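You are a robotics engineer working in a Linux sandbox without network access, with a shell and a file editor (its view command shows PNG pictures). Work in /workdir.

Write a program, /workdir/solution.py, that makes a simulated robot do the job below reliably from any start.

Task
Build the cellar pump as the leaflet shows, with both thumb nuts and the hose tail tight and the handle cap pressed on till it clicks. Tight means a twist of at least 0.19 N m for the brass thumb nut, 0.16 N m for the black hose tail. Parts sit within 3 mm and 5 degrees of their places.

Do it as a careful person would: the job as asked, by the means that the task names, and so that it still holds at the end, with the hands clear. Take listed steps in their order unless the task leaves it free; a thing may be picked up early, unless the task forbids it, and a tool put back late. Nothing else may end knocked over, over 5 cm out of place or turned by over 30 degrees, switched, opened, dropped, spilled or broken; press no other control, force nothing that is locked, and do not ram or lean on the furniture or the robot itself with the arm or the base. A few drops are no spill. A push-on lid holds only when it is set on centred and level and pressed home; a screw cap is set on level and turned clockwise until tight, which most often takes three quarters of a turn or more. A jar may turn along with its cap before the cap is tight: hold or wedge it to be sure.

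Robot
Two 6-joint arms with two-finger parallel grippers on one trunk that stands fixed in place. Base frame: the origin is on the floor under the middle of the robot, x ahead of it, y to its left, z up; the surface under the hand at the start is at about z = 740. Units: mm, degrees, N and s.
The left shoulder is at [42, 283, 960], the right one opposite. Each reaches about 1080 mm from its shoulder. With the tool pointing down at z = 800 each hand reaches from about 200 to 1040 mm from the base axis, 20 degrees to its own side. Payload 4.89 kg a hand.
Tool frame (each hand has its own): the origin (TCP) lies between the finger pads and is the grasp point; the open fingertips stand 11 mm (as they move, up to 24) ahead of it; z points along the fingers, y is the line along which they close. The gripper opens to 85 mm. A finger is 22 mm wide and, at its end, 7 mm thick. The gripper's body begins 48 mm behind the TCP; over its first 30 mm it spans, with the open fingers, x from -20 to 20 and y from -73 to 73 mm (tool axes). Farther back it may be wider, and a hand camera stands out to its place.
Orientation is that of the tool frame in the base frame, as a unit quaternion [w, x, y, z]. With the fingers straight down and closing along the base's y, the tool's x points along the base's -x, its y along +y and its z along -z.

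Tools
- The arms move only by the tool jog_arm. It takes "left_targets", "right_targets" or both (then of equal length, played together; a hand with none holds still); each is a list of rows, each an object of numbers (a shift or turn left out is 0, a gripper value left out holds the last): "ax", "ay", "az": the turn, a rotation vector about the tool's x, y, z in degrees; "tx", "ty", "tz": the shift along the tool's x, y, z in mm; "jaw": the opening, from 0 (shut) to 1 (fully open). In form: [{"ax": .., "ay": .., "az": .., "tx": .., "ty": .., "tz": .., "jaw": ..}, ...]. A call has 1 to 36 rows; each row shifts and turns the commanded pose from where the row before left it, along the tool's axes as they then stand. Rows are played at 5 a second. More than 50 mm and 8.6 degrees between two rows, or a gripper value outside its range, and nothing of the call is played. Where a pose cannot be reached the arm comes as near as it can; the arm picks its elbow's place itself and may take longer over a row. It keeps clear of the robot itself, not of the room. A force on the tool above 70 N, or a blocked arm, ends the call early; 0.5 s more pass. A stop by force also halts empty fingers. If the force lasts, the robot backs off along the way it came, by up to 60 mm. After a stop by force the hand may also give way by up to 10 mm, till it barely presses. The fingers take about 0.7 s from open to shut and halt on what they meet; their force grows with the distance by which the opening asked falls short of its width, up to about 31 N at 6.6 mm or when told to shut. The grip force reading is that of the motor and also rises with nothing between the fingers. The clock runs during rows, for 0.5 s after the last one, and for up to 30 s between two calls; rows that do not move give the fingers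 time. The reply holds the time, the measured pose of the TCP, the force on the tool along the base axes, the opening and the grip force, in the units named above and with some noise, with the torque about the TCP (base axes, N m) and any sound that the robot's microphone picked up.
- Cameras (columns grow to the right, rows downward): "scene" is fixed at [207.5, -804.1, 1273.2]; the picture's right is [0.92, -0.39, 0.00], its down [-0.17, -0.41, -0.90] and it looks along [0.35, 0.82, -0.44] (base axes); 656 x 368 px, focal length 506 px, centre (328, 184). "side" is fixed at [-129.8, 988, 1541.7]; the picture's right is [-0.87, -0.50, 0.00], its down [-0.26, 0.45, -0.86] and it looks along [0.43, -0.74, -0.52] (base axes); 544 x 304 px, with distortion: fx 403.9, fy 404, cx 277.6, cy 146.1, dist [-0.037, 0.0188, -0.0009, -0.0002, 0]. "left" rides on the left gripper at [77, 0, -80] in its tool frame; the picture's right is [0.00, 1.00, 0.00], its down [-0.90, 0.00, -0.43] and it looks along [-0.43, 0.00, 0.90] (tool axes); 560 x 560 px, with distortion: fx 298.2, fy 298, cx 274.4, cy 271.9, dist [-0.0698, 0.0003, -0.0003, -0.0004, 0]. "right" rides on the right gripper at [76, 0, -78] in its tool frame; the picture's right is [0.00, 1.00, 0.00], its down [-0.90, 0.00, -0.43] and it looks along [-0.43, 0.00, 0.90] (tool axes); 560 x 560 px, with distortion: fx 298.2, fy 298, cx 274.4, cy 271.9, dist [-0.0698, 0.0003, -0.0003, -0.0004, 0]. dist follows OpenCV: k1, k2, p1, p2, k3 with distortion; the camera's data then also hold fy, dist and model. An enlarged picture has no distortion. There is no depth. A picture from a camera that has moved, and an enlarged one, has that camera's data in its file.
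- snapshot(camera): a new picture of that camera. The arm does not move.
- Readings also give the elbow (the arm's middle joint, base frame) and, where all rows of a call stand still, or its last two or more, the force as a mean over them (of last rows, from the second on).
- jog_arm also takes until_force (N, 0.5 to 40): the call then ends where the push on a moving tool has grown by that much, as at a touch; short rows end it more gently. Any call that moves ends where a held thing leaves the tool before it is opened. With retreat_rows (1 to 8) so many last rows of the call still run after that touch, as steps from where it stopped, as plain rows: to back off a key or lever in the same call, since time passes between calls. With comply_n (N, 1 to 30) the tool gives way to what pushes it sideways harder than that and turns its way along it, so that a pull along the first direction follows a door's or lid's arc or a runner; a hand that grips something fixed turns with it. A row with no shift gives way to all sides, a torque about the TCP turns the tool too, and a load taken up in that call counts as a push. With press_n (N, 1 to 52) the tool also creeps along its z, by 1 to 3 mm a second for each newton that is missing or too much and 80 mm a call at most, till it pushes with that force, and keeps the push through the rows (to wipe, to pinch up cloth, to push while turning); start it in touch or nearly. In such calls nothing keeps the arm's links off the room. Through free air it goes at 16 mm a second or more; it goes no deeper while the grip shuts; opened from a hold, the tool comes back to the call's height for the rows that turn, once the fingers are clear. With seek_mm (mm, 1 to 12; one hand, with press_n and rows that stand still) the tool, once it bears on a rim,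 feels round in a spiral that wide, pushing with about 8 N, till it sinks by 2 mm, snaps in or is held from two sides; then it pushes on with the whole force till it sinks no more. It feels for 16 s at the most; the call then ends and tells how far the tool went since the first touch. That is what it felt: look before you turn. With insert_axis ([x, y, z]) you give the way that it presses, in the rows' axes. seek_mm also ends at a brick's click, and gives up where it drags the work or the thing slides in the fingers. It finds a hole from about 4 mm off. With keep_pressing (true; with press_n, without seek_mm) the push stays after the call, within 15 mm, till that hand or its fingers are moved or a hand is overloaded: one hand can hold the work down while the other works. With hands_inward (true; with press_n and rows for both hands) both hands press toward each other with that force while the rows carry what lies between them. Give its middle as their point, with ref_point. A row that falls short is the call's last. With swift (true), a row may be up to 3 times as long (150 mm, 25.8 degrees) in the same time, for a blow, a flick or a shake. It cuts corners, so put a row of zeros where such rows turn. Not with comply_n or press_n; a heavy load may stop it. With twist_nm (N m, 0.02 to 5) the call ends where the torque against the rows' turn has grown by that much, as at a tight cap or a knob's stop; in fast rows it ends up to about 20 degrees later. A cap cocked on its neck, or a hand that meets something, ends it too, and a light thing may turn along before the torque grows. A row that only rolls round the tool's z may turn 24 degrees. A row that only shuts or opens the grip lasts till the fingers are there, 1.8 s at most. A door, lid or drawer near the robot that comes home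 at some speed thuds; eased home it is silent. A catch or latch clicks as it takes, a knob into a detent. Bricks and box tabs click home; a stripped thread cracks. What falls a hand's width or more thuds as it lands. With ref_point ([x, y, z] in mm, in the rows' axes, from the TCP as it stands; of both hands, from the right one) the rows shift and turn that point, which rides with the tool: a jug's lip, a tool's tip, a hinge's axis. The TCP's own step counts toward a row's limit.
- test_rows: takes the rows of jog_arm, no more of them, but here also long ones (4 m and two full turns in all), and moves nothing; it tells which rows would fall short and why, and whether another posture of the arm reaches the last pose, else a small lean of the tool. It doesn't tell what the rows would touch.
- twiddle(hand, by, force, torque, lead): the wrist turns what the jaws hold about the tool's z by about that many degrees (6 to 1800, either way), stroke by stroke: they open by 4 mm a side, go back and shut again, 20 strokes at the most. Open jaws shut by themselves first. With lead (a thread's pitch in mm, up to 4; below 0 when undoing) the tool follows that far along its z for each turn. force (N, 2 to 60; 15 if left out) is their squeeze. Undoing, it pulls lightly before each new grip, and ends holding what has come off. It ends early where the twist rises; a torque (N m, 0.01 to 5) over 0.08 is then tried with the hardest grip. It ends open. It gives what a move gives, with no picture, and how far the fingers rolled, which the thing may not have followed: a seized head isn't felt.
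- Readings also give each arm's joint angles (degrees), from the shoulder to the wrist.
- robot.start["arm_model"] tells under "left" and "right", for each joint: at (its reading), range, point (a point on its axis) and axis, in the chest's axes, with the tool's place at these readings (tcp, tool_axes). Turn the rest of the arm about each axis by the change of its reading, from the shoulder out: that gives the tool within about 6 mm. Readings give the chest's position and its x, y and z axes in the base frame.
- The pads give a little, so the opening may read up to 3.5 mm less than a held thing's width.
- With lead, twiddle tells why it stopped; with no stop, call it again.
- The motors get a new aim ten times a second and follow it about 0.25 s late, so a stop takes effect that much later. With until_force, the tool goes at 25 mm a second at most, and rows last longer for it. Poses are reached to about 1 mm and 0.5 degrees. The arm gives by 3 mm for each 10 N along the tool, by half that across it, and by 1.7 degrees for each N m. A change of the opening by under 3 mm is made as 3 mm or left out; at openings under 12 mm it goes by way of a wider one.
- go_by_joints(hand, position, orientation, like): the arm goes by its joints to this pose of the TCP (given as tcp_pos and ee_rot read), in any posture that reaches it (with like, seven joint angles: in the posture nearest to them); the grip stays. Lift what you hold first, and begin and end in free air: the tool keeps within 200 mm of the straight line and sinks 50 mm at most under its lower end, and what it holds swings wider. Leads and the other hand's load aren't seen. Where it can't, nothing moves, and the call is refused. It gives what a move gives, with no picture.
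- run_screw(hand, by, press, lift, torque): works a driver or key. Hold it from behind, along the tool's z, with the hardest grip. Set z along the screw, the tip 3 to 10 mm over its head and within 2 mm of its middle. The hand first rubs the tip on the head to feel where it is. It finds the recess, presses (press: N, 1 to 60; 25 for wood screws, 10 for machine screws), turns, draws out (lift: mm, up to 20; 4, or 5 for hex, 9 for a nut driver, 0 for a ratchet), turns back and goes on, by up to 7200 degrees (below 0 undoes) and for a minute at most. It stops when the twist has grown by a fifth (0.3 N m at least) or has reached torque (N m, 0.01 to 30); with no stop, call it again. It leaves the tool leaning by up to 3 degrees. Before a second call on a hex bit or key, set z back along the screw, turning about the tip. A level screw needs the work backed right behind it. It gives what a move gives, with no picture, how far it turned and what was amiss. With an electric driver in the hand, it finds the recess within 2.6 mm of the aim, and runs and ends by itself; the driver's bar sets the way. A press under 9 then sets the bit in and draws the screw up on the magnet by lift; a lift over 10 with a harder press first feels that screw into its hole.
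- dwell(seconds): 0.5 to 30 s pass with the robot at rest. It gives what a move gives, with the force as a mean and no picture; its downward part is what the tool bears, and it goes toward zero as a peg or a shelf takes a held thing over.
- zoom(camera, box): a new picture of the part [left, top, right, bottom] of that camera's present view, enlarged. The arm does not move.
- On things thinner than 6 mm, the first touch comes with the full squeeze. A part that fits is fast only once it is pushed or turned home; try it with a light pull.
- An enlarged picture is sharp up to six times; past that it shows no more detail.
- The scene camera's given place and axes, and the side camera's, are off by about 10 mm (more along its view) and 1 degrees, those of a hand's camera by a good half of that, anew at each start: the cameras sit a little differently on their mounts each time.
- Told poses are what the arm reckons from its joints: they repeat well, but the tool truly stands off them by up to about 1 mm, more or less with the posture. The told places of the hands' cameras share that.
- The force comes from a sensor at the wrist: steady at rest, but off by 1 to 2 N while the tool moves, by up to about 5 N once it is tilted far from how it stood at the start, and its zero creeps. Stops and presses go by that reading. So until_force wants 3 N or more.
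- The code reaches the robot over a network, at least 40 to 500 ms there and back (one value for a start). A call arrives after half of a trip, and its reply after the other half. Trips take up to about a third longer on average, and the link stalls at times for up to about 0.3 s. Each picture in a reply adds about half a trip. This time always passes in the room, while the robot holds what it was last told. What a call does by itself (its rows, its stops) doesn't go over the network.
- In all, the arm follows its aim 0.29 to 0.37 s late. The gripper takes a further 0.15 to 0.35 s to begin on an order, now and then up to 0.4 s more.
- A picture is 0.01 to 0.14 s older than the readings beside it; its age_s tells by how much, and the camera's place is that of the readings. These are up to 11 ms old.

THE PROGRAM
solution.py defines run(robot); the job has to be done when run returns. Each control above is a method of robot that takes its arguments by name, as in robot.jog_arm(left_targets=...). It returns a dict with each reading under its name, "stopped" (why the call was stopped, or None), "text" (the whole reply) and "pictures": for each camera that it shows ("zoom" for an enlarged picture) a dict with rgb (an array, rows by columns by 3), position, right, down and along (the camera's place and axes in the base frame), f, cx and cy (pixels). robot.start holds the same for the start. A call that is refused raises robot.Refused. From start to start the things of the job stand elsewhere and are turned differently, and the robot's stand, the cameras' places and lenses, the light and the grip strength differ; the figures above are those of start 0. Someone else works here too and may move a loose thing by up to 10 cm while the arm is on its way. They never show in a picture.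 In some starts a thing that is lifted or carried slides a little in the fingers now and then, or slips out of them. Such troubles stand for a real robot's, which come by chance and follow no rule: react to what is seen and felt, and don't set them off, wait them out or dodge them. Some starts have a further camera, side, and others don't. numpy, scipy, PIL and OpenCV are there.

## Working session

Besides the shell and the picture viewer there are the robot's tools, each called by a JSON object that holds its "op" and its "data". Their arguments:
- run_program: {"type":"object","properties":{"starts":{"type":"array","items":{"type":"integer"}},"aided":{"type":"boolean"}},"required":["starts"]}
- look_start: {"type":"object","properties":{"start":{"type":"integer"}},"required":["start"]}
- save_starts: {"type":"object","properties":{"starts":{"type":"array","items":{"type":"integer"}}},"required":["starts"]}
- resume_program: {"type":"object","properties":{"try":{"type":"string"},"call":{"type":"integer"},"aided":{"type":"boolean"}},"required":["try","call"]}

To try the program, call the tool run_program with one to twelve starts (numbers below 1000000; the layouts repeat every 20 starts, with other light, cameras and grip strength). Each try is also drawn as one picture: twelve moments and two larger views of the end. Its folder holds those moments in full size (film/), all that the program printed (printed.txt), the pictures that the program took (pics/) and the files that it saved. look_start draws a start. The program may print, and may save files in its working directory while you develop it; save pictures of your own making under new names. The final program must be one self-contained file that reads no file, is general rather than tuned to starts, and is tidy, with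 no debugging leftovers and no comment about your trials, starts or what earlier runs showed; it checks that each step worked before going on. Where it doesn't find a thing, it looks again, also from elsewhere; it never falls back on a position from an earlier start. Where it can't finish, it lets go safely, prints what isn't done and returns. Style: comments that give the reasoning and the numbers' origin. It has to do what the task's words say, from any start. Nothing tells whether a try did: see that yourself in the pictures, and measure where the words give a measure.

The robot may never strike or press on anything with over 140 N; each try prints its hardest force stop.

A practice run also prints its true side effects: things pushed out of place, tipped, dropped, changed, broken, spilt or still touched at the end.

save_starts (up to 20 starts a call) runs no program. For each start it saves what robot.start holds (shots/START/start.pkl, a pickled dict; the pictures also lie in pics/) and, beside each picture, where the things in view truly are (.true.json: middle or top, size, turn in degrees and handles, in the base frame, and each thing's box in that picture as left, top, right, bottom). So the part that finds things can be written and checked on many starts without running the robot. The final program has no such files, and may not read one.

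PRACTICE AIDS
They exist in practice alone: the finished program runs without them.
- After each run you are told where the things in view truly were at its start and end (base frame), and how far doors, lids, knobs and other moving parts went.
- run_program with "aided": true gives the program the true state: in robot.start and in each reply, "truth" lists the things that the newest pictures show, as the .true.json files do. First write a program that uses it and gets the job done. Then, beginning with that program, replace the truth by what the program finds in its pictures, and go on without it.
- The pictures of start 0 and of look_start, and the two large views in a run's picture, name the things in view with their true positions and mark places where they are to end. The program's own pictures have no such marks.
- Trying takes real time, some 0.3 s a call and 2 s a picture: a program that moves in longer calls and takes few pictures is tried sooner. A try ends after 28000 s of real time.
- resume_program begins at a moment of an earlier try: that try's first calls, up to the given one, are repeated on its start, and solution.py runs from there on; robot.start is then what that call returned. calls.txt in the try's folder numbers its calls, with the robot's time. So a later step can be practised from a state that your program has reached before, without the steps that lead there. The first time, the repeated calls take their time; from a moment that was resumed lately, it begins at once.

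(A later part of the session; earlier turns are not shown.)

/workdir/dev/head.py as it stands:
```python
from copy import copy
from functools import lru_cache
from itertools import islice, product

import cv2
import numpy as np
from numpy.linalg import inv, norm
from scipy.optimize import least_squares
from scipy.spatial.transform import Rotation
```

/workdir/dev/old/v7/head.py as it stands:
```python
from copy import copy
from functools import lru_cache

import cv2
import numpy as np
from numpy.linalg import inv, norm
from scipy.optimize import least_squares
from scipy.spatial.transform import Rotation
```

{"op": "run_program", "data": {"starts": [30,32,36,39], "aided": true}}

```text
start 30: the program ran to its end; ended at 1039 s after 375 calls; force stops 0; side effects: none; picture: runs/023_start30/film.png
truly, at the start (base frame, mm): slotted strainer ring middle [486.0, 163.0, 761.0], turned 13.0 degrees; yellow pump casing middle [649.0, 297.0, 774.0], turned 55.0 degrees; white ceramic shaft middle [545.0, -145.0, 785.0], turned -90.0 degrees; red impeller middle [615.0, -168.0, 773.0], turned -166.0 degrees; blue sealing ring middle [743.0, 155.0, 765.0], turned -90.0 degrees; pump motor middle [722.0, -314.0, 796.0], turned -105.0 degrees; green valve poppet middle [567.0, -365.0, 750.0], turned -5.0 degrees; brass thumb nut middle [720.0, 93.0, 760.0], turned -74.0 degrees; brass thumb nut middle [786.0, 64.0, 760.0], turned -115.0 degrees; black hose tail middle [481.0, -153.0, 762.0], turned 149.0 degrees; yellow handle cap middle [717.0, -68.0, 774.0], turned 87.0 degrees; pump foot middle [610.0, 5.0, 791.0], turned -90.0 degrees; pump work board middle [650.0, 5.0, 759.0], turned -90.0 degrees; pump leaflet middle [922.0, 5.0, 873.0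], turned -90.0 degrees
truly, at the end (base frame, mm): slotted strainer ring middle [610.0, 6.0, 772.0], turned -19.0 degrees; yellow pump casing middle [586.0, 6.0, 804.0], turned -91.0 degrees; white ceramic shaft middle [610.0, 6.0, 799.0], turned -91.0 degrees; red impeller middle [610.0, 5.0, 807.0], turned -167.0 degrees; blue sealing ring middle [608.0, 6.0, 805.0], turned -180.0 degrees; pump motor middle [610.0, 6.0, 853.0], turned -91.0 degrees; green valve poppet middle [541.0, 6.0, 828.0], turned 169.0 degrees; brass thumb nut middle [610.0, 72.0, 823.0], turned -164.0 degrees; brass thumb nut middle [609.0, -60.0, 822.0], turned 162.0 degrees; black hose tail middle [541.0, 7.0, 842.0], turned -107.0 degrees; yellow handle cap middle [610.0, 5.0, 911.0], turned 89.0 degrees
With the valve poppet: the valve poppet cannot be handed over.
The pump is built.
sim 1038 cpu 101 calls 375

start 32: the program ran to its end; ended at 896 s after 369 calls; force stops 0; side effects: none; picture: runs/023_start32/film.png
truly, at the start (base frame, mm): slotted strainer ring middle [645.0, 136.0, 762.0], turned 14.0 degrees; yellow pump casing middle [719.0, 297.0, 774.0], turned 159.0 degrees; white ceramic shaft middle [645.0, -195.0, 785.0], turned -90.0 degrees; red impeller middle [780.0, -179.0, 773.0], turned 49.0 degrees; blue sealing ring middle [843.0, 105.0, 765.0], turned -90.0 degrees; pump motor middle [763.0, -358.0, 796.0], turned -114.0 degrees; green valve poppet middle [551.0, -245.0, 754.0], turned -57.0 degrees; brass thumb nut middle [824.0, 18.0, 760.0], turned -15.0 degrees; brass thumb nut middle [806.0, -63.0, 760.0], turned -144.0 degrees; black hose tail middle [581.0, -480.0, 757.0], turned 43.0 degrees; yellow handle cap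 middle [867.0, -156.0, 774.0], turned -18.0 degrees; pump foot middle [710.0, -45.0, 791.0], turned -90.0 degrees; pump work board middle [750.0, -45.0, 759.0], turned -90.0 degrees
truly, at the end (base frame, mm): slotted strainer ring middle [710.0, -45.0, 772.0], turned 43.0 degrees; yellow pump casing middle [686.0, -44.0, 804.0], turned -91.0 degrees; white ceramic shaft middle [710.0, -45.0, 799.0], turned -91.0 degrees; red impeller middle [710.0, -44.0, 807.0], turned 49.0 degrees; blue sealing ring middle [710.0, -44.0, 805.0], turned 174.0 degrees; pump motor middle [710.0, -45.0, 853.0], turned -91.0 degrees; green valve poppet middle [642.0, -43.0, 828.0], turned -57.0 degrees; brass thumb nut middle [710.0, 21.0, 823.0], turned -52.0 degrees; brass thumb nut middle [709.0, -111.0, 822.0], turned 76.0 degrees; black hose tail middle [642.0, -43.0, 842.0], turned -34.0 degrees; yellow handle cap middle [710.0, -45.0, 911.0], turned -90.0 degrees
The pump is built.
sim 896 cpu 96 calls 369

start 36: the program ran to its end; ended at 1003 s after 338 calls; force stops 0; side effects: none; picture: runs/023_start36/film.png
truly, at the start (base frame, mm): slotted strainer ring middle [582.0, 120.0, 760.0], turned -161.0 degrees; yellow pump casing middle [715.0, 241.0, 774.0], turned 74.0 degrees; white ceramic shaft middle [645.0, -195.0, 785.0], turned -90.0 degrees; red impeller middle [790.0, -234.0, 773.0], turned 84.0 degrees; blue sealing ring middle [843.0, 105.0, 765.0], turned -90.0 degrees; pump motor middle [833.0, -344.0, 796.0], turned 147.0 degrees; green valve poppet middle [609.0, -311.0, 766.0], turned -25.0 degrees; brass thumb nut middle [802.0, 31.0, 760.0], turned 6.0 degrees; brass thumb nut middle [802.0, -136.0, 760.0], turned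 -71.0 degrees; black hose tail middle [691.0, -388.0, 769.0], turned 163.0 degrees; yellow handle cap middle [872.0, -220.0, 774.0], turned -115.0 degrees; pump foot middle [710.0, -45.0, 791.0], turned -90.0 degrees; pump work board middle [750.0, -45.0, 759.0], turned -90.0 degrees
truly, at the end (base frame, mm): slotted strainer ring middle [709.0, -46.0, 772.0], turned -133.0 degrees; yellow pump casing middle [686.0, -45.0, 804.0], turned -90.0 degrees; white ceramic shaft middle [709.0, -45.0, 799.0], turned -90.0 degrees; red impeller middle [709.0, -45.0, 807.0], turned 83.0 degrees; blue sealing ring middle [709.0, -45.0, 805.0], turned 179.0 degrees; pump motor middle [710.0, -45.0, 853.0], turned 89.0 degrees; green valve poppet middle [641.0, -44.0, 828.0], turned -25.0 degrees; brass thumb nut middle [710.0, 21.0, 823.0], turned 163.0 degrees; brass thumb nut middle [709.0, -111.0, 823.0], turned -108.0 degrees; black hose tail middle [596.0, -459.0, 757.0], turned 174.0 degrees; yellow handle cap middle [872.0, -220.0, 774.0], turned -115.0 degrees
With the casing: the casing has moved.
With the hose tail: the hose tail is not where it was.
With the hose tail: the hose tail is not where it was.
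With the hose tail: the hose tail is not where it was.
With the hose tail: the hose tail is not where it was.
With the hose tail: the hose tail is not where it was.
With the hose tail: the hose tail is not where it was.
With the hose tail: the hose tail is not where it was.
With the hose tail: the hose tail is not where it was.
Stopped, as the hose tail failed 8 times. Not done: hose tail, handle cap
sim 1003 cpu 243 calls 338

start 39: the program ran to its end; ended at 3442 s after 1579 calls; force stops 0; side effects: none; picture: runs/023_start39/film.png
truly, at the start (base frame, mm): slotted strainer ring middle [598.0, 178.0, 762.0], turned -59.0 degrees; yellow pump casing middle [727.0, 362.0, 773.0], turned -129.0 degrees; white ceramic shaft middle [645.0, -145.0, 785.0], turned -90.0 degrees; red impeller middle [730.0, -155.0, 773.0], turned -90.0 degrees; blue sealing ring middle [843.0, 155.0, 765.0], turned -90.0 degrees; pump motor middle [786.0, -311.0, 796.0], turned 57.0 degrees; green valve poppet middle [546.0, -195.0, 754.0], turned 65.0 degrees; brass thumb nut middle [803.0, 5.0, 760.0], turned 9.0 degrees; brass thumb nut middle [824.0, -191.0, 760.0], turned 156.0 degrees; black hose tail middle [573.0, -305.0, 761.0], turned 68.0 degrees; yellow handle cap middle [828.0, -118.0, 774.0], turned -173.0 degrees; pump foot middle [710.0, 5.0, 791.0], turned -90.0 degrees; pump work board middle [750.0, 5.0, 759.0], turned -90.0 degrees
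truly, at the end (base frame, mm): slotted strainer ring middle [711.0, 6.0, 772.0], turned -31.0 degrees; yellow pump casing middle [687.0, 8.0, 804.0], turned -93.0 degrees; white ceramic shaft middle [712.0, 6.0, 799.0], turned -99.0 degrees; red impeller middle [712.0, 6.0, 807.0], turned 138.0 degrees; blue sealing ring middle [711.0, 7.0, 805.0], turned 176.0 degrees; pump motor middle [712.0, 7.0, 853.0], turned 88.0 degrees; green valve poppet middle [643.0, 10.0, 828.0], turned 65.0 degrees; brass thumb nut middle [709.0, -60.0, 823.0], turned 119.0 degrees; brass thumb nut middle [714.0, 72.0, 823.0], turned -104.0 degrees; black hose tail middle [643.0, 10.0, 842.0], turned 111.0 degrees; yellow handle cap middle [712.0, 6.0, 911.0], turned 88.0 degrees
With the thumb nut: the thumb nut does not get tight.
With the thumb nut: the thumb nut does not get tight.
With the thumb nut: the thumb nut does not get tight.
With the thumb nut: the thumb nut does not get tight.
With the thumb nut: the thumb nut does not get tight.
With the thumb nut: the thumb nut does not get tight.
With the valve poppet: the valve poppet is not seen in the fingers.
With the hose tail: the hose tail is not where it was.
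The pump is built.
sim 3442 cpu 138 calls 1579
```

```bash
cd /workdir; ls; ls dev; ls runs | tail -20
```

```text
dev
pics
runs
shots
solution.py
start0
build.py
cal5.pkl
cal6.pkl
cal7.pkl
devlib.py
dims.py
dims2.py
harness.py
head.py
lg.sh
lib0.py
mock.py
mont.py
old
p1_geom.py
p2_parts.py
p3_vision.py
p4_hand.py
p5_bench.py
p6_find.py
p7_screw.py
p8_job.py
sub.py
t_detect.py
t_find.py
t_grip.py
t_lost.py
t_nut.py
x_arm.py
019_start1
019_start11
019_start16
019_start2
020_start1
020_start13
020_start16
020_start3
021_start24
021_start26
021_start27
021_start28
022_start6
022_start7
022_start8
022_start9
023_start30
023_start32
023_start36
023_start39
```

```bash
cd /workdir; wc -l dev/*.py; wc -l solution.py; cat dev/build.py; cat dev/lg.sh; cat dev/harness.py
```

```text
    21 dev/build.py
    66 dev/devlib.py
   105 dev/dims.py
    30 dev/dims2.py
    83 dev/harness.py
    10 dev/head.py
    67 dev/lib0.py
   126 dev/mock.py
    17 dev/mont.py
   222 dev/p1_geom.py
   141 dev/p2_parts.py
   262 dev/p3_vision.py
   236 dev/p4_hand.py
   333 dev/p5_bench.py
   163 dev/p6_find.py
   128 dev/p7_screw.py
   474 dev/p8_job.py
     7 dev/sub.py
    29 dev/t_detect.py
    24 dev/t_find.py
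    15 dev/t_grip.py
    18 dev/t_lost.py
    14 dev/t_nut.py
    35 dev/x_arm.py
  2626 total
2069 solution.py
"""build.py : dev solution.py with the harness; build.py resume RUN LABEL : from a checkpoint; build.py replay RUN UPTO [CKRUN LABEL]; build.py final : the clean program"""
import sys,glob,re,os,pickle
def source(extra=True):
    fs=['/workdir/dev/head.py']+sorted(glob.glob('/workdir/dev/p[0-9]*.py'))+(sorted(glob.glob('/workdir/dev/y_*.py')) if extra else [])
    return '\n\n\n'.join(open(f).read().strip('\n') for f in fs)+'\n'
def rundir(r): return sorted(glob.glob(f'/workdir/runs/{r}*'),key=len)[0]
def dev(a):
    tape=state=None; upto=0
    if a: tape=rundir(a[1])+'/tape.pkl'
    if a and a[0]=='resume': state=rundir(a[1])+f'/ck_{a[2]}.pkl'
    if a and a[0]=='replay':
        upto=int(a[2])
        if len(a)>3: state=rundir(a[3])+f'/ck_{a[4]}.pkl'
    if state and a[0]=='resume': print('resume at',os.path.basename(rundir(a[1])),'call',pickle.load(open(state,'rb'))['n'])
    return source()+f'\nREPLAY,UPTO,STATE={tape!r},{upto},{state!r}\n'+open('/workdir/dev/harness.py').read()
if __name__=='__main__':
    a=sys.argv[1:]
    if a==['final']:
        s=source(False); s=re.sub(r'^ *(log|checkpoint)\(.*\n','',s,flags=re.M)
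    else: s=dev(a)
    compile(s,'solution.py','exec'); open('/workdir/solution.py','w').write(s); print(len(s.split('\n')),'lines')
#!/bin/bash
# lg.sh RUN [from [to]] [m] : the log without the many fits of the searches
awk -v a=${2:-0} -v b=${3:-99999} -v m=${4:-0} '{n=substr($1,2)+0} n<a||n>b{next} /   foot \[/{next} /    measure/{k++; buf=buf $0 "\n"; last=$0; next} /  find /{k=0;buf=""} {if(k>0){ if(k<=4||m) printf "%s",buf; else print last " (+" k-1 ")"}; k=0; buf=""; print}' $(ls -d /workdir/runs/$1* | awk "{print length, \$0}" | sort -n | head -1 | cut -d" " -f2)/log.txt | sed 's/np.float64//g; s/  */ /g' | cut -c1-220


# ==== DEV HARNESS (not part of the final program)
import pickle as _pk, os as _os, time as _time
np.set_printoptions(precision=2, suppress=True, linewidth=170)
def _pack(r):
    r=dict(r); r['pictures']={k:{**p,'rgb':cv2.imencode('.png',np.ascontiguousarray(p['rgb']),[cv2.IMWRITE_PNG_COMPRESSION,1])[1]} for k,p in r.get('pictures',{}).items()}; return r
def _unpack(r):
    r=dict(r); r['pictures']={k:{**p,'rgb':cv2.imdecode(p['rgb'],1)} for k,p in r.get('pictures',{}).items()}; return r
def _tape(path,most=10**9):
    out=[]
    with open(path,'rb') as f:
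        while len(out)<most:
            try: out.append(_pk.load(f))
            except EOFError: break
    return out
class _End(BaseException): pass
class _Rec:
    def __init__(s, robot, replay=None, upto=0, state=None):
        s.robot=robot; s.n=0; s.t=0; s.upto=upto; s.tape=_tape(replay) if replay and upto else None; s.state=state
        s.Refused=robot.Refused if robot else type('Refused',(Exception,),{})
        s.start=_unpack(_tape(replay,1)[0][2]) if replay else robot.start
        s.f=open('tape.pkl','wb') if robot else None; s.last=s.start; s.log('start',{},s.start)
        if state:
            s.n=state['n']
            for _ in range(s.n): s.log('skip',{},{})
    def log(s,name,kw,r):
        if s.f: _pk.dump((name,kw,_pack(r)),s.f); s.f.flush()
    def __getattr__(s,name):
        def call(**kw):
            s.n+=1
            if s.tape and s.n<=s.upto:
                if s.n>=len(s.tape): raise _End('end of tape')
                n2,kw2,r=s.tape[s.n]; r=_unpack(r); kw=kw2
                if n2!=name: raise _End(f'replay diverged at {s.n}: {name} vs {n2}')
                if 'refused' in r: raise s.Refused(r['refused'])
            elif s.robot is None: raise _End('end of replay')
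            else:
                try: r=getattr(s.robot,name)(**kw)
                except s.Refused as e:
                    s.log(name,kw,{'refused':str(e)}); log(name,'REFUSED',e); raise
            if name=='zoom' and s.f and _JOB:
                with open('states.pkl','ab') as f: _pk.dump(_state(_JOB),f)
            s.log(name,kw,r); s.last=r; s.t=r.get('t',s.t)
            extra=[l for l in r['text'].split('\n') if not l.startswith(('t:','left','right','chest','taken','truth')) and 'of its own' not in l and 'changed by as much as was asked' not in l]
            if extra: log('       ~',name,' | '.join(extra)[:400])
            return r
        return call
_R=None
_print=print
_LOG=None
def log(*a):
    global _LOG
    if _R and _R.tape and _R.robot and _R.n<_R.upto: return
    if _R and _R.robot and not _LOG: _LOG=open('log.txt','w')
    _print(f'#{_R.n} {_R.t:.0f}s' if _R else '',*[round(float(x),2) if isinstance(x,(float,np.floating)) else x for x in a],flush=True,file=_LOG)
def print(*a):
    log('PRINT',*a)
    if _LOG: _print(*a,flush=True)
def _plain(o): return {k:v for k,v in vars(o).items() if k in KEEP}
KEEP=('tool','aim','joints','gap','squeeze','force','torque','correction','clicked','grasp','rest','span','last_seen','misses','mark','laid_out_n','fitted','done','foot')
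def _state(job,label=None): return dict(n=_R.n,label=label,job=_plain(job),hands=[_plain(h) for h in job.hands],pieces=[(_plain(p),job.hands.index(p.hand) if p.hand else None) for p in job.pieces])
_JOB=None; _init=Bench.__init__
def _init2(s,robot):
    global _JOB; _init(s,robot); _JOB=s
Bench.__init__=_init2
def checkpoint(job,label):
    st=_state(job,label)
    if _R.robot: _pk.dump(st,open(f'ck_{label}.pkl','wb'))
    log('#### checkpoint',label,'cpu',_time.process_time(),'real',round(_time.time()-_T0))
def restore(job):
    st=_R.state
    if not st: return None
    vars(job).update(st['job'])
    for p,(d,k) in zip(job.pieces,st['pieces']): vars(p).update(d); p.hand=None if k is None else job.hands[k]
    for h,d in zip(job.hands,st['hands']): vars(h).update(d)
    return st['label']
_run=run; _T0=_time.time()
def run(robot):
    global _R
    _R=_Rec(robot,REPLAY,UPTO,_pk.load(open(STATE,'rb')) if STATE else None); t0=_time.process_time()
    try: _run(_R)
    finally: print('sim',round(_R.t),'cpu',round(_time.process_time()-t0),'calls',_R.n)
```

```bash
cd /workdir/dev; cat head.py p1_geom.py p2_parts.py
```

```text
from copy import copy
from functools import lru_cache
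from itertools import islice, product

import cv2
import numpy as np
from numpy.linalg import inv, norm
from scipy.optimize import least_squares
from scipy.spatial.transform import Rotation

# ------------------------------------------------------------------ poses (4 x 4, mm and degrees)

UP = np.array([0.0, 0.0, 1.0])


def unit(v):
    v = np.asarray(v, float)
    return v / np.maximum(norm(v, axis=-1, keepdims=True), 1e-12)


def shift(x=0.0, y=0.0, z=0.0):
    T = np.eye(4)
    T[:3, 3] = x, y, z
    return T


def turn(x=0.0, y=0.0, z=0.0):
    """The pose turned by the rotation vector (x, y, z)."""
    T = np.eye(4)
    T[:3, :3] = cv2.Rodrigues(np.radians([float(x), float(y), float(z)]))[0]
    return T


def rotvec(T):
    return Rotation.from_matrix(T[:3, :3]).as_rotvec(degrees=True)


def place(T, points):
    return np.asarray(points, float) @ T[:3, :3].T + T[:3, 3]


def angle(a, b):
    return float(np.degrees(np.arctan2(norm(np.cross(a, b)), np.dot(a, b))))


def swing(a, b):
    """The shortest turn that takes direction a to direction b."""
    axis = np.cross(a, b)
    if norm(axis) < 1e-9:
        axis = np.cross(a, [0.6, 0.8, 0.0])
    return turn(*unit(axis) * angle(a, b))


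def about(point, T):
    """The turn T carried out about a point."""
    return shift(*point) @ T @ shift(*-np.asarray(point, float))


def heading(v):
    return float(np.degrees(np.arctan2(v[1], v[0])))


def wrap(a, period=360.0):
    return (a + period / 2) % period - period / 2


def best_first(choices):
    """Sorts tuples that begin with their merit."""
    return sorted(choices, key=lambda choice: -choice[0])


def best_of(choices):
    return best_first(choices)[0]


# ------------------------------------------------------------------ shapes


def segment(a, b, step):
    """Points along a straight edge, and its direction at each."""
    a, b = np.asarray(a, float), np.asarray(b, float)
    n = max(1, round(norm(b - a) / step))
    return a + np.outer((np.arange(n) + 0.5) / n, b - a), np.tile(unit(b - a), (n, 1))


class Lathe:
    """A turned solid: outer and inner profile as (radius, height) pairs from the bottom up.
    Its rims between the two `dull` heights do not show in pictures."""

    CELL = 0.125  # mm to a cell of the distance table over radius and height

    def __init__(self, outer, inner=(), at=np.eye(4), dull=(0, 0)):
        self.outer, self.inner = np.array(outer, float), np.array(inner, float).reshape(-1, 2)
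        self.at, self.back = at, inv(at)
        self.rims = [(r, z) for r, z in np.vstack([self.outer, self.inner]) if not dull[0] < z < dull[1]]
        self.low = np.array([0.0, self.outer[0, 1] - 2])
        self.high = self.outer.max(0) + 2
        closing = self.inner[::-1] if len(self.inner) else self.outer[[-1, 0]] * [0, 1]
        section = np.zeros(((self.high - self.low) / self.CELL + 2).astype(int)[::-1], np.uint8)
        corners = (np.vstack([self.outer, closing]) - self.low) / self.CELL
        cv2.fillPoly(section, [np.round(corners).astype(np.int32)], 1)
        out, deep = (cv2.distanceTransform(m, cv2.DIST_L2, 5) for m in (1 - section, section))
        self.table = (out - np.maximum(deep - 1, 0)) * self.CELL

    def distance(self, points):
        p = place(self.back, points)
        r, z = np.hypot(p[..., 0], p[..., 1]), p[..., 2]
        rc, zc = np.minimum(r, self.high[0]), np.clip(z, self.low[1], self.high[1])
        cell = self.table[((zc - self.low[1]) / self.CELL + 0.5).astype(int),
                          (rc / self.CELL + 0.5).astype(int)]
        return cell + np.hypot(r - rc, z - zc)

    def edges(self, eye, step):
        """Its rims, and the outlines of its walls as seen from the eye."""
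        ex, ey, ez = place(self.back, eye)
        found = []
        for r, z in self.rims:
            a = np.linspace(0, 2 * np.pi, max(10, round(2 * np.pi * r / step)), endpoint=False)
            c, s = np.cos(a), np.sin(a)
            found.append((np.c_[r * c, r * s, np.full(len(a), z)], np.c_[-s, c, 0 * a]))
        for (r0, z0), (r1, z1) in zip(self.outer, self.outer[1:]):
            if z1 - z0 > 1.5:
                # The line of sight grazes the cone where its radius at the eye's height
                # equals the eye's distance from the axis along that meridian.
                graze = (r0 + (r1 - r0) * (ez - z0) / (z1 - z0)) / max(np.hypot(ex, ey), 1e-6)
                for side in (-1, 1) if abs(graze) < 0.9 else ():
                    a = np.arctan2(ey, ex) + side * np.arccos(graze)
                    c, s = np.cos(a), np.sin(a)
                    found.append(segment((r0 * c, r0 * s, z0), (r1 * c, r1 * s, z1), step))
        return [(place(self.at, p), t @ self.at[:3, :3].T) for p, t in found]

    def skin(self, step):
        """Points all over its outside."""
        profile = np.vstack([self.outer[:1] * [0, 1], self.outer, self.outer[-1:] * [0, 1]])
        if len(self.inner):
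            profile[[0, -1]] = self.inner[[0, -1]]
        rings = np.vstack([profile] + [segment(a, b, step)[0] for a, b in zip(profile, profile[1:])
                                       if norm(b - a) > step])
        return place(self.at, [(r * np.cos(a), r * np.sin(a), z) for r, z in rings
                               for a in np.linspace(0, 2 * np.pi, int(2 * np.pi * r / step) + 2)])


class Prism:
    """A convex outline (anticlockwise) drawn up from one height to another."""

    def __init__(self, outline, low, high, at=np.eye(4), sides=None):
        self.outline, self.low, self.high = np.array(outline, float), low, high
        self.at, self.back = at, inv(at)
        self.sides = list(zip(self.outline, np.roll(self.outline, -1, 0)))
        along = unit([b - a for a, b in self.sides])
        self.normals = np.c_[along[:, 1], -along[:, 0]]
        self.offsets = (self.normals * self.outline).sum(1)
        self.shown = self.sides if sides is None else [self.sides[i] for i in sides]

    def distance(self, points):
        x, y, z = np.moveaxis(place(self.back, points), -1, 0)
        far = np.maximum(self.low - z, z - self.high)
        for (nx, ny), offset in zip(self.normals, self.offsets):
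            far = np.maximum(far, x * nx + y * ny - offset)
        return far

    def edges(self, eye, step):
        found = [segment((*a, z), (*b, z), step) for z in (self.low, self.high) for a, b in self.shown]
        return [(place(self.at, p), t @ self.at[:3, :3].T) for p, t in found]

    def skin(self, step):
        """Points all over its sides."""
        rim = np.vstack([self.outline] + [segment(a, b, step)[0] for a, b in self.sides])
        heights = np.linspace(self.low, self.high, int((self.high - self.low) / step) + 2)
        return place(self.at, [(x, y, z) for x, y in rim for z in heights])


class Placed:
    """Solids that stand at a pose, as one solid."""

    def __init__(self, solids, at):
        self.solids, self.at, self.back = solids, at, inv(at)

    def distance(self, points):
        return distance(self.solids, place(self.back, points))

    def edges(self, eye, step):
        points, tangents = edges(self.solids, place(self.back, eye), step)
        return [(place(self.at, points), tangents @ self.at[:3, :3].T)]

    def skin(self, step):
        return place(self.at, skin(self.solids, step))


def box(x0, x1, y0, y1, z0, z1, sides=None):
    (x0, x1), (y0, y1) = sorted((x0, x1)), sorted((y0, y1))
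    return Prism([(x0, y0), (x1, y0), (x1, y1), (x0, y1)], z0, z1, sides=sides)


def tube(outer, inner, low, high, x=0.0, y=0.0):
    bore = [(inner, low), (inner, high)] if inner else ()
    return Lathe([(outer, low), (outer, high)], bore, shift(x, y))


def rod(a, b, radius):
    a, b = np.array(a, float), np.array(b, float)
    return Lathe([(radius, 0), (radius, norm(b - a))], at=shift(*a) @ swing(UP, b - a), dull=(-np.inf, np.inf))


def distance(solids, points):
    """About how far each point is from the nearest of the solids; below 0 inside."""
    return np.min([solid.distance(points) for solid in solids], axis=0)


def skin(solids, step):
    return np.vstack([solid.skin(step) for solid in solids])


def edges(solids, eye, step):
    found = [edge for solid in solids for edge in solid.edges(eye, step)]
    return np.vstack([p for p, _ in found]), np.vstack([t for _, t in found])


def hidden(solids, points, eye):
    """Which points the solids hide from the eye. Each line of sight is walked in steps as long
    as the free room round it, and of 0.7 mm at least."""
    ray, left = unit(eye - points), norm(eye - points, axis=1)
    gone, blocked = np.full(len(points), 0.7), np.zeros(len(points), bool)
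    live = np.arange(len(points))
    for count in range(40):
        if not len(live):
            break
        room = distance(solids, points[live] + ray[live] * gone[live, None])
        blocked[live] = room < -0.15
        gone[live] += np.maximum(room, 0.7 + 0.1 * count)
        live = live[~blocked[live] & (gone[live] < left[live])]
    return blocked
# ------------------------------------------------------------------ the kit
# Sizes were measured on enlarged pictures of the parts. A part's frame has its origin in the
# middle of its underside and z up its axis. On the built pump x runs along the two studs and
# -y points along the foot's arrow, where the leaflet has the outlet and the motor's label.

STUD, OUTLET = 66.0, 68.0  # the studs' and the outlet's distance from the pump's axis
BOARD = 12.0  # the work board's thickness
ON_BUSH = 57.6  # the TCP's height over the foot's underside when the shut fingertips touch its bush
ARROW = np.array([0.0, -35.0, 9.7])  # the yellow arrow on the foot
TABLE = 740.0  # about the height of the bench top, as the task gives it


class Part:
    def __init__(self, name, solids, colour, area, period=None, share=0.8):
        """area: the square mm that it covers from above, and share: how much of it has its colour.
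        period: the turn (degrees) after which it looks the same; None if it is round."""
        self.name, self.solids, self.colour, self.period = name, solids, colour, period
        self.area, self.share = area, share
        self.skin = skin(solids, 4.0)
        self.few = self.skin[::len(self.skin) // 60 + 1]
        self.height = float(self.skin[:, 2].max())
        self.middle = np.array([0.0, 0.0, self.height / 2])
        self.radius = float(norm(self.skin - self.middle, axis=1).max())

    def flipped(self, T):
        return T @ about(self.middle, turn(y=180))

    def alike(self, T, like):
        """Of the poses in which it looks as at T, the nearest to another."""
        if self in REVERSIBLE and T[:3, 2] @ like[:3, 2] < 0:
            T = self.flipped(T)
        spin = heading((inv(T) @ swing(like[:3, 2], T[:3, 2]) @ like)[:3, 0])
        return T @ turn(z=spin - wrap(spin, self.period) if self.period else spin)

    def apart(self, a, b):
        """The mm and the degrees between two of its poses."""
        return norm(place(a, self.middle) - place(b, self.middle)), norm(rotvec(inv(b) @ self.alike(a, b)))


FOOT = Part('pump foot', [
    Prism([(82.7, -21.2), (82.7, 21.2), (30.5, 49.3), (-30.5, 49.3),
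           (-82.7, 21.2), (-82.7, -21.2), (-30.5, -49.3), (30.5, -49.3)], 0, 9.1),
    Lathe([(24.3, 9.7), (24.3, 11.8), (22.4, 13.8)]),
    Lathe([(7, 13.8), (7, 33.8)], [(3.1, 13.8), (3.1, 32.3), (4.55, 33.8)]),
    *[tube(9, 0, 9.7, 29.4, x) for x in (-STUD, STUD)],
    *[Lathe([(3, 29.4), (3, 77), (2.2, 78)], at=shift(x)) for x in (-STUD, STUD)]], 'black', 12000, 180)
STRAINER = Part('strainer ring', [
    Lathe([(29, 0), (29, 19.8)], [(26.1, 0), (24.9, 1.2), (24.9, 18.6), (26.1, 19.8)])], 'steel', 700, share=0.5)
CASING = Part('casing', [
    Lathe([(35.9, 0), (35.9, 24)], [(10.9, 0), (10.9, 2.9), (26.9, 2.9), (26.9, 22.6), (27.9, 24)]),
    Lathe([(15, 0), (15, 44)], [(6.55, 0), (6.55, 42), (8.6, 44)], shift(y=-OUTLET)),
    box(-11.8, 11.8, -58, -34, 1, 20, (1, 3)),
    *[tube(12, 3.55, 0, 23.8, x) for x in (-STUD, STUD)],
    *[box(35 * s, 58 * s, -8.9, 8.9, 0, 23.8, (0, 2)) for s in (-1, 1)]], 'yellow', 6000, 360)
SHAFT = Part('shaft', [Lathe([(2.2, 0), (3, 0.8), (3, 65.2), (2.2, 66)])], 'white', 100, share=0.4)
IMPELLER = Part('impeller', [
    Lathe([(23.4, 0), (23.4, 2.4), (9.9, 2.4), (9.9, 16), (9.9, 43)], [(3.35, 0), (3.35, 43)])], 'red', 1700, share=0.45)
SEAL = Part('sealing ring', [
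    Lathe([(25.2, 0), (26.5, 4.9), (29.5, 4.9), (29.5, 8)], [(21.9, 0), (21.9, 8)])], 'blue', 1200)
# The soft seal lifts only when squeezed to 47 mm or less; it then narrows, but grows no longer.
# The fingers end about 1 mm short of the opening that is asked.
SEAL_SQUEEZE = 40.0
SQUEEZED_SEAL = Part(SEAL.name, [Placed(SEAL.solids, np.diag([1, (SEAL_SQUEEZE + 1) / 59, 1, 1]))], 'blue', 850)
MOTOR = Part('motor', [
    Lathe([(33.9, 0), (33.9, 5.9), (27.9, 5.9), (27.9, 79), (27.1, 80), (24.9, 80), (24.9, 86.4), (23.3, 88)]),
    *[tube(12, 3.7, 0, 5.9, x) for x in (-STUD, STUD)],
    *[box(33 * s, 58 * s, -8.8, 8.8, 0, 5.9, (0, 2)) for s in (-1, 1)]], 'black', 5000, 180, 0.6)
NUT = Part('thumb nut', [
    Lathe([(8, 0), (8, 5), (12.8, 5), (12.8, 16)], [(3.3, 0), (3.3, 16)])], 'brass', 480)
POPPET = Part('valve poppet', [
    Lathe([(4.75, 0), (5.95, 1.2), (5.95, 12), (10.5, 12), (10.5, 14.9), (9.9, 15.5), (5, 15.5), (5, 27.8), (3.8, 29)])],
    'green', 340)
TAIL = Part('hose tail', [
    Lathe([(19.6, 0), (19.6, 21), (15, 21), (9.35, 31), (9.35, 34), (10.95, 34), (9.35, 42),
           (10.95, 42), (9.35, 50), (10.95, 50), (9.35, 59)],
          [(17, 0), (15.5, 2), (15.5, 18), (6.9, 26), (6.9, 59)], dull=(25, 55))], 'black', 1500)
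CAP = Part('handle cap', [
    Lathe([(29, 0), (29, 11), (24, 16)]), rod((-12.8, 0, 38.2), (12.8, 0, 38.2), 4),
    *[rod((19 * s, 0, 16), (19 * s, 0, 32.3), 4) for s in (-1, 1)],
    *[rod((19 * s, 0, 32.3), (12.8 * s, 0, 38.2), 4) for s in (-1, 1)]], 'yellow', 2600, 180)

REVERSIBLE = (STRAINER, SHAFT)  # the same either way up

# Where a part that lies is taken across its axis: the height of the fingers' middle on it, its width
# there, and how far their tips pass its axis. The first leave its upper end free for the other hand.
CROSS_GRIPS = {TAIL: [(10, 38.5, 10), (19, 38.5, 10)], POPPET: [(-2, 11.8, 6), (-4.5, 11.8, 6), (6, 21, 6), (13.4, 21, 6)],
               SHAFT: [(16, 6, 2.5), (33, 6, 2.5)], IMPELLER: [(1, 46.8, 10)], STRAINER: [(-4, 58, 10), (10, 58, 10)],
               NUT: [(-7, 16, 7), (10, 25.6, 7)], MOTOR: [(26, 55.8, 10)], CAP: [(0, 58, 10)]}

# What is glued to the work board, in the frame of the foot that stands in its nest: the board,
# the nest's four strips, the shaft's block, the low block beside it and the seal's two rails.
SHAFT_HOME = shift(150, -65)
SHAFT_BLOCK = box(134, 166, -81, -49, 0, 26)
FIXTURES = [box(-350, 350, -120, 200, -BOARD, 0),
            *[box(-20, 20, 50 * s, 59 * s, 0, 7) for s in (-1, 1)],
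            *[box(82 * s, 91 * s, -20, 20, 0, 7) for s in (-1, 1)],
            SHAFT_BLOCK, box(197, 227, -80, -50, 0, 10),
            *[box(-150 + 13 * s, -150 + 22 * s, 99, 167, 0, 9) for s in (-1, 1)]]


def ground(points, blocks):
    """The height of the bench, or of the highest of these blocks, under each point."""
    return np.max([np.where(block.distance(points * [1, 1, 0] + UP * block.high) < 0.01, block.high, -BOARD)
                   for block in blocks], axis=0)


# The bench top, and the room that is left to the leaflet's stand and the wall behind the board.
BENCH = [box(-1200, 1200, -600, 700, -100, -BOARD),
         Prism([(212, -BOARD), (700, -BOARD), (700, 270), (418, 270)], -270, 270,
               turn(z=90) @ turn(x=90)),
         box(-1200, 1200, 420, 700, -BOARD, 400)]


def tip_depth(gap):
    """How far the fingertips stand ahead of the TCP: they swing on links 57 mm long."""
    return float(np.sqrt(57.15 ** 2 - (gap / 2 - 5.2) ** 2) - 32.5)


@lru_cache(maxsize=None)
def fingers(gap):
    """The palm and the fingers in the tool frame, at an opening of so many whole mm."""
    tip, half = tip_depth(gap), gap / 2
    knuckle = (61 + 14 * (gap / 85) ** 0.7, -65 - 0.3 * gap)
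    links = [(half + 1, tip - 38), (5, -80), (knuckle[0], knuckle[1] - 7), (knuckle[0], knuckle[1] + 6),
             (half + 32, tip - 45), (half + 13, tip - 38)]
    solids = [box(-19, 19, -24, 24, -105, -49)]
    for s in (-1, 1):
        solids += [box(-11, 11, s * half, s * (half + 7), tip - 38, tip),
                   box(-8, 8, s * (half + 7), s * (half + 13), tip - 38, tip - 6),
                   Prism(links, -17, 17, turn(z=90 * s) @ turn(x=90))]
    return solids


# The gripper's base, the camera with its bracket, and the box on the side opposite.
WRIST = [tube(38, 0, -160, -103), box(62, 99, -15, 15, -120, -84), box(38, 62, -6, 6, -130, -104),
         box(-54, -29, -22, 22, -123, -85)]


@lru_cache(maxsize=None)
def gripper_skin(gap):
    return skin(fingers(gap) + WRIST, 5.0)
```

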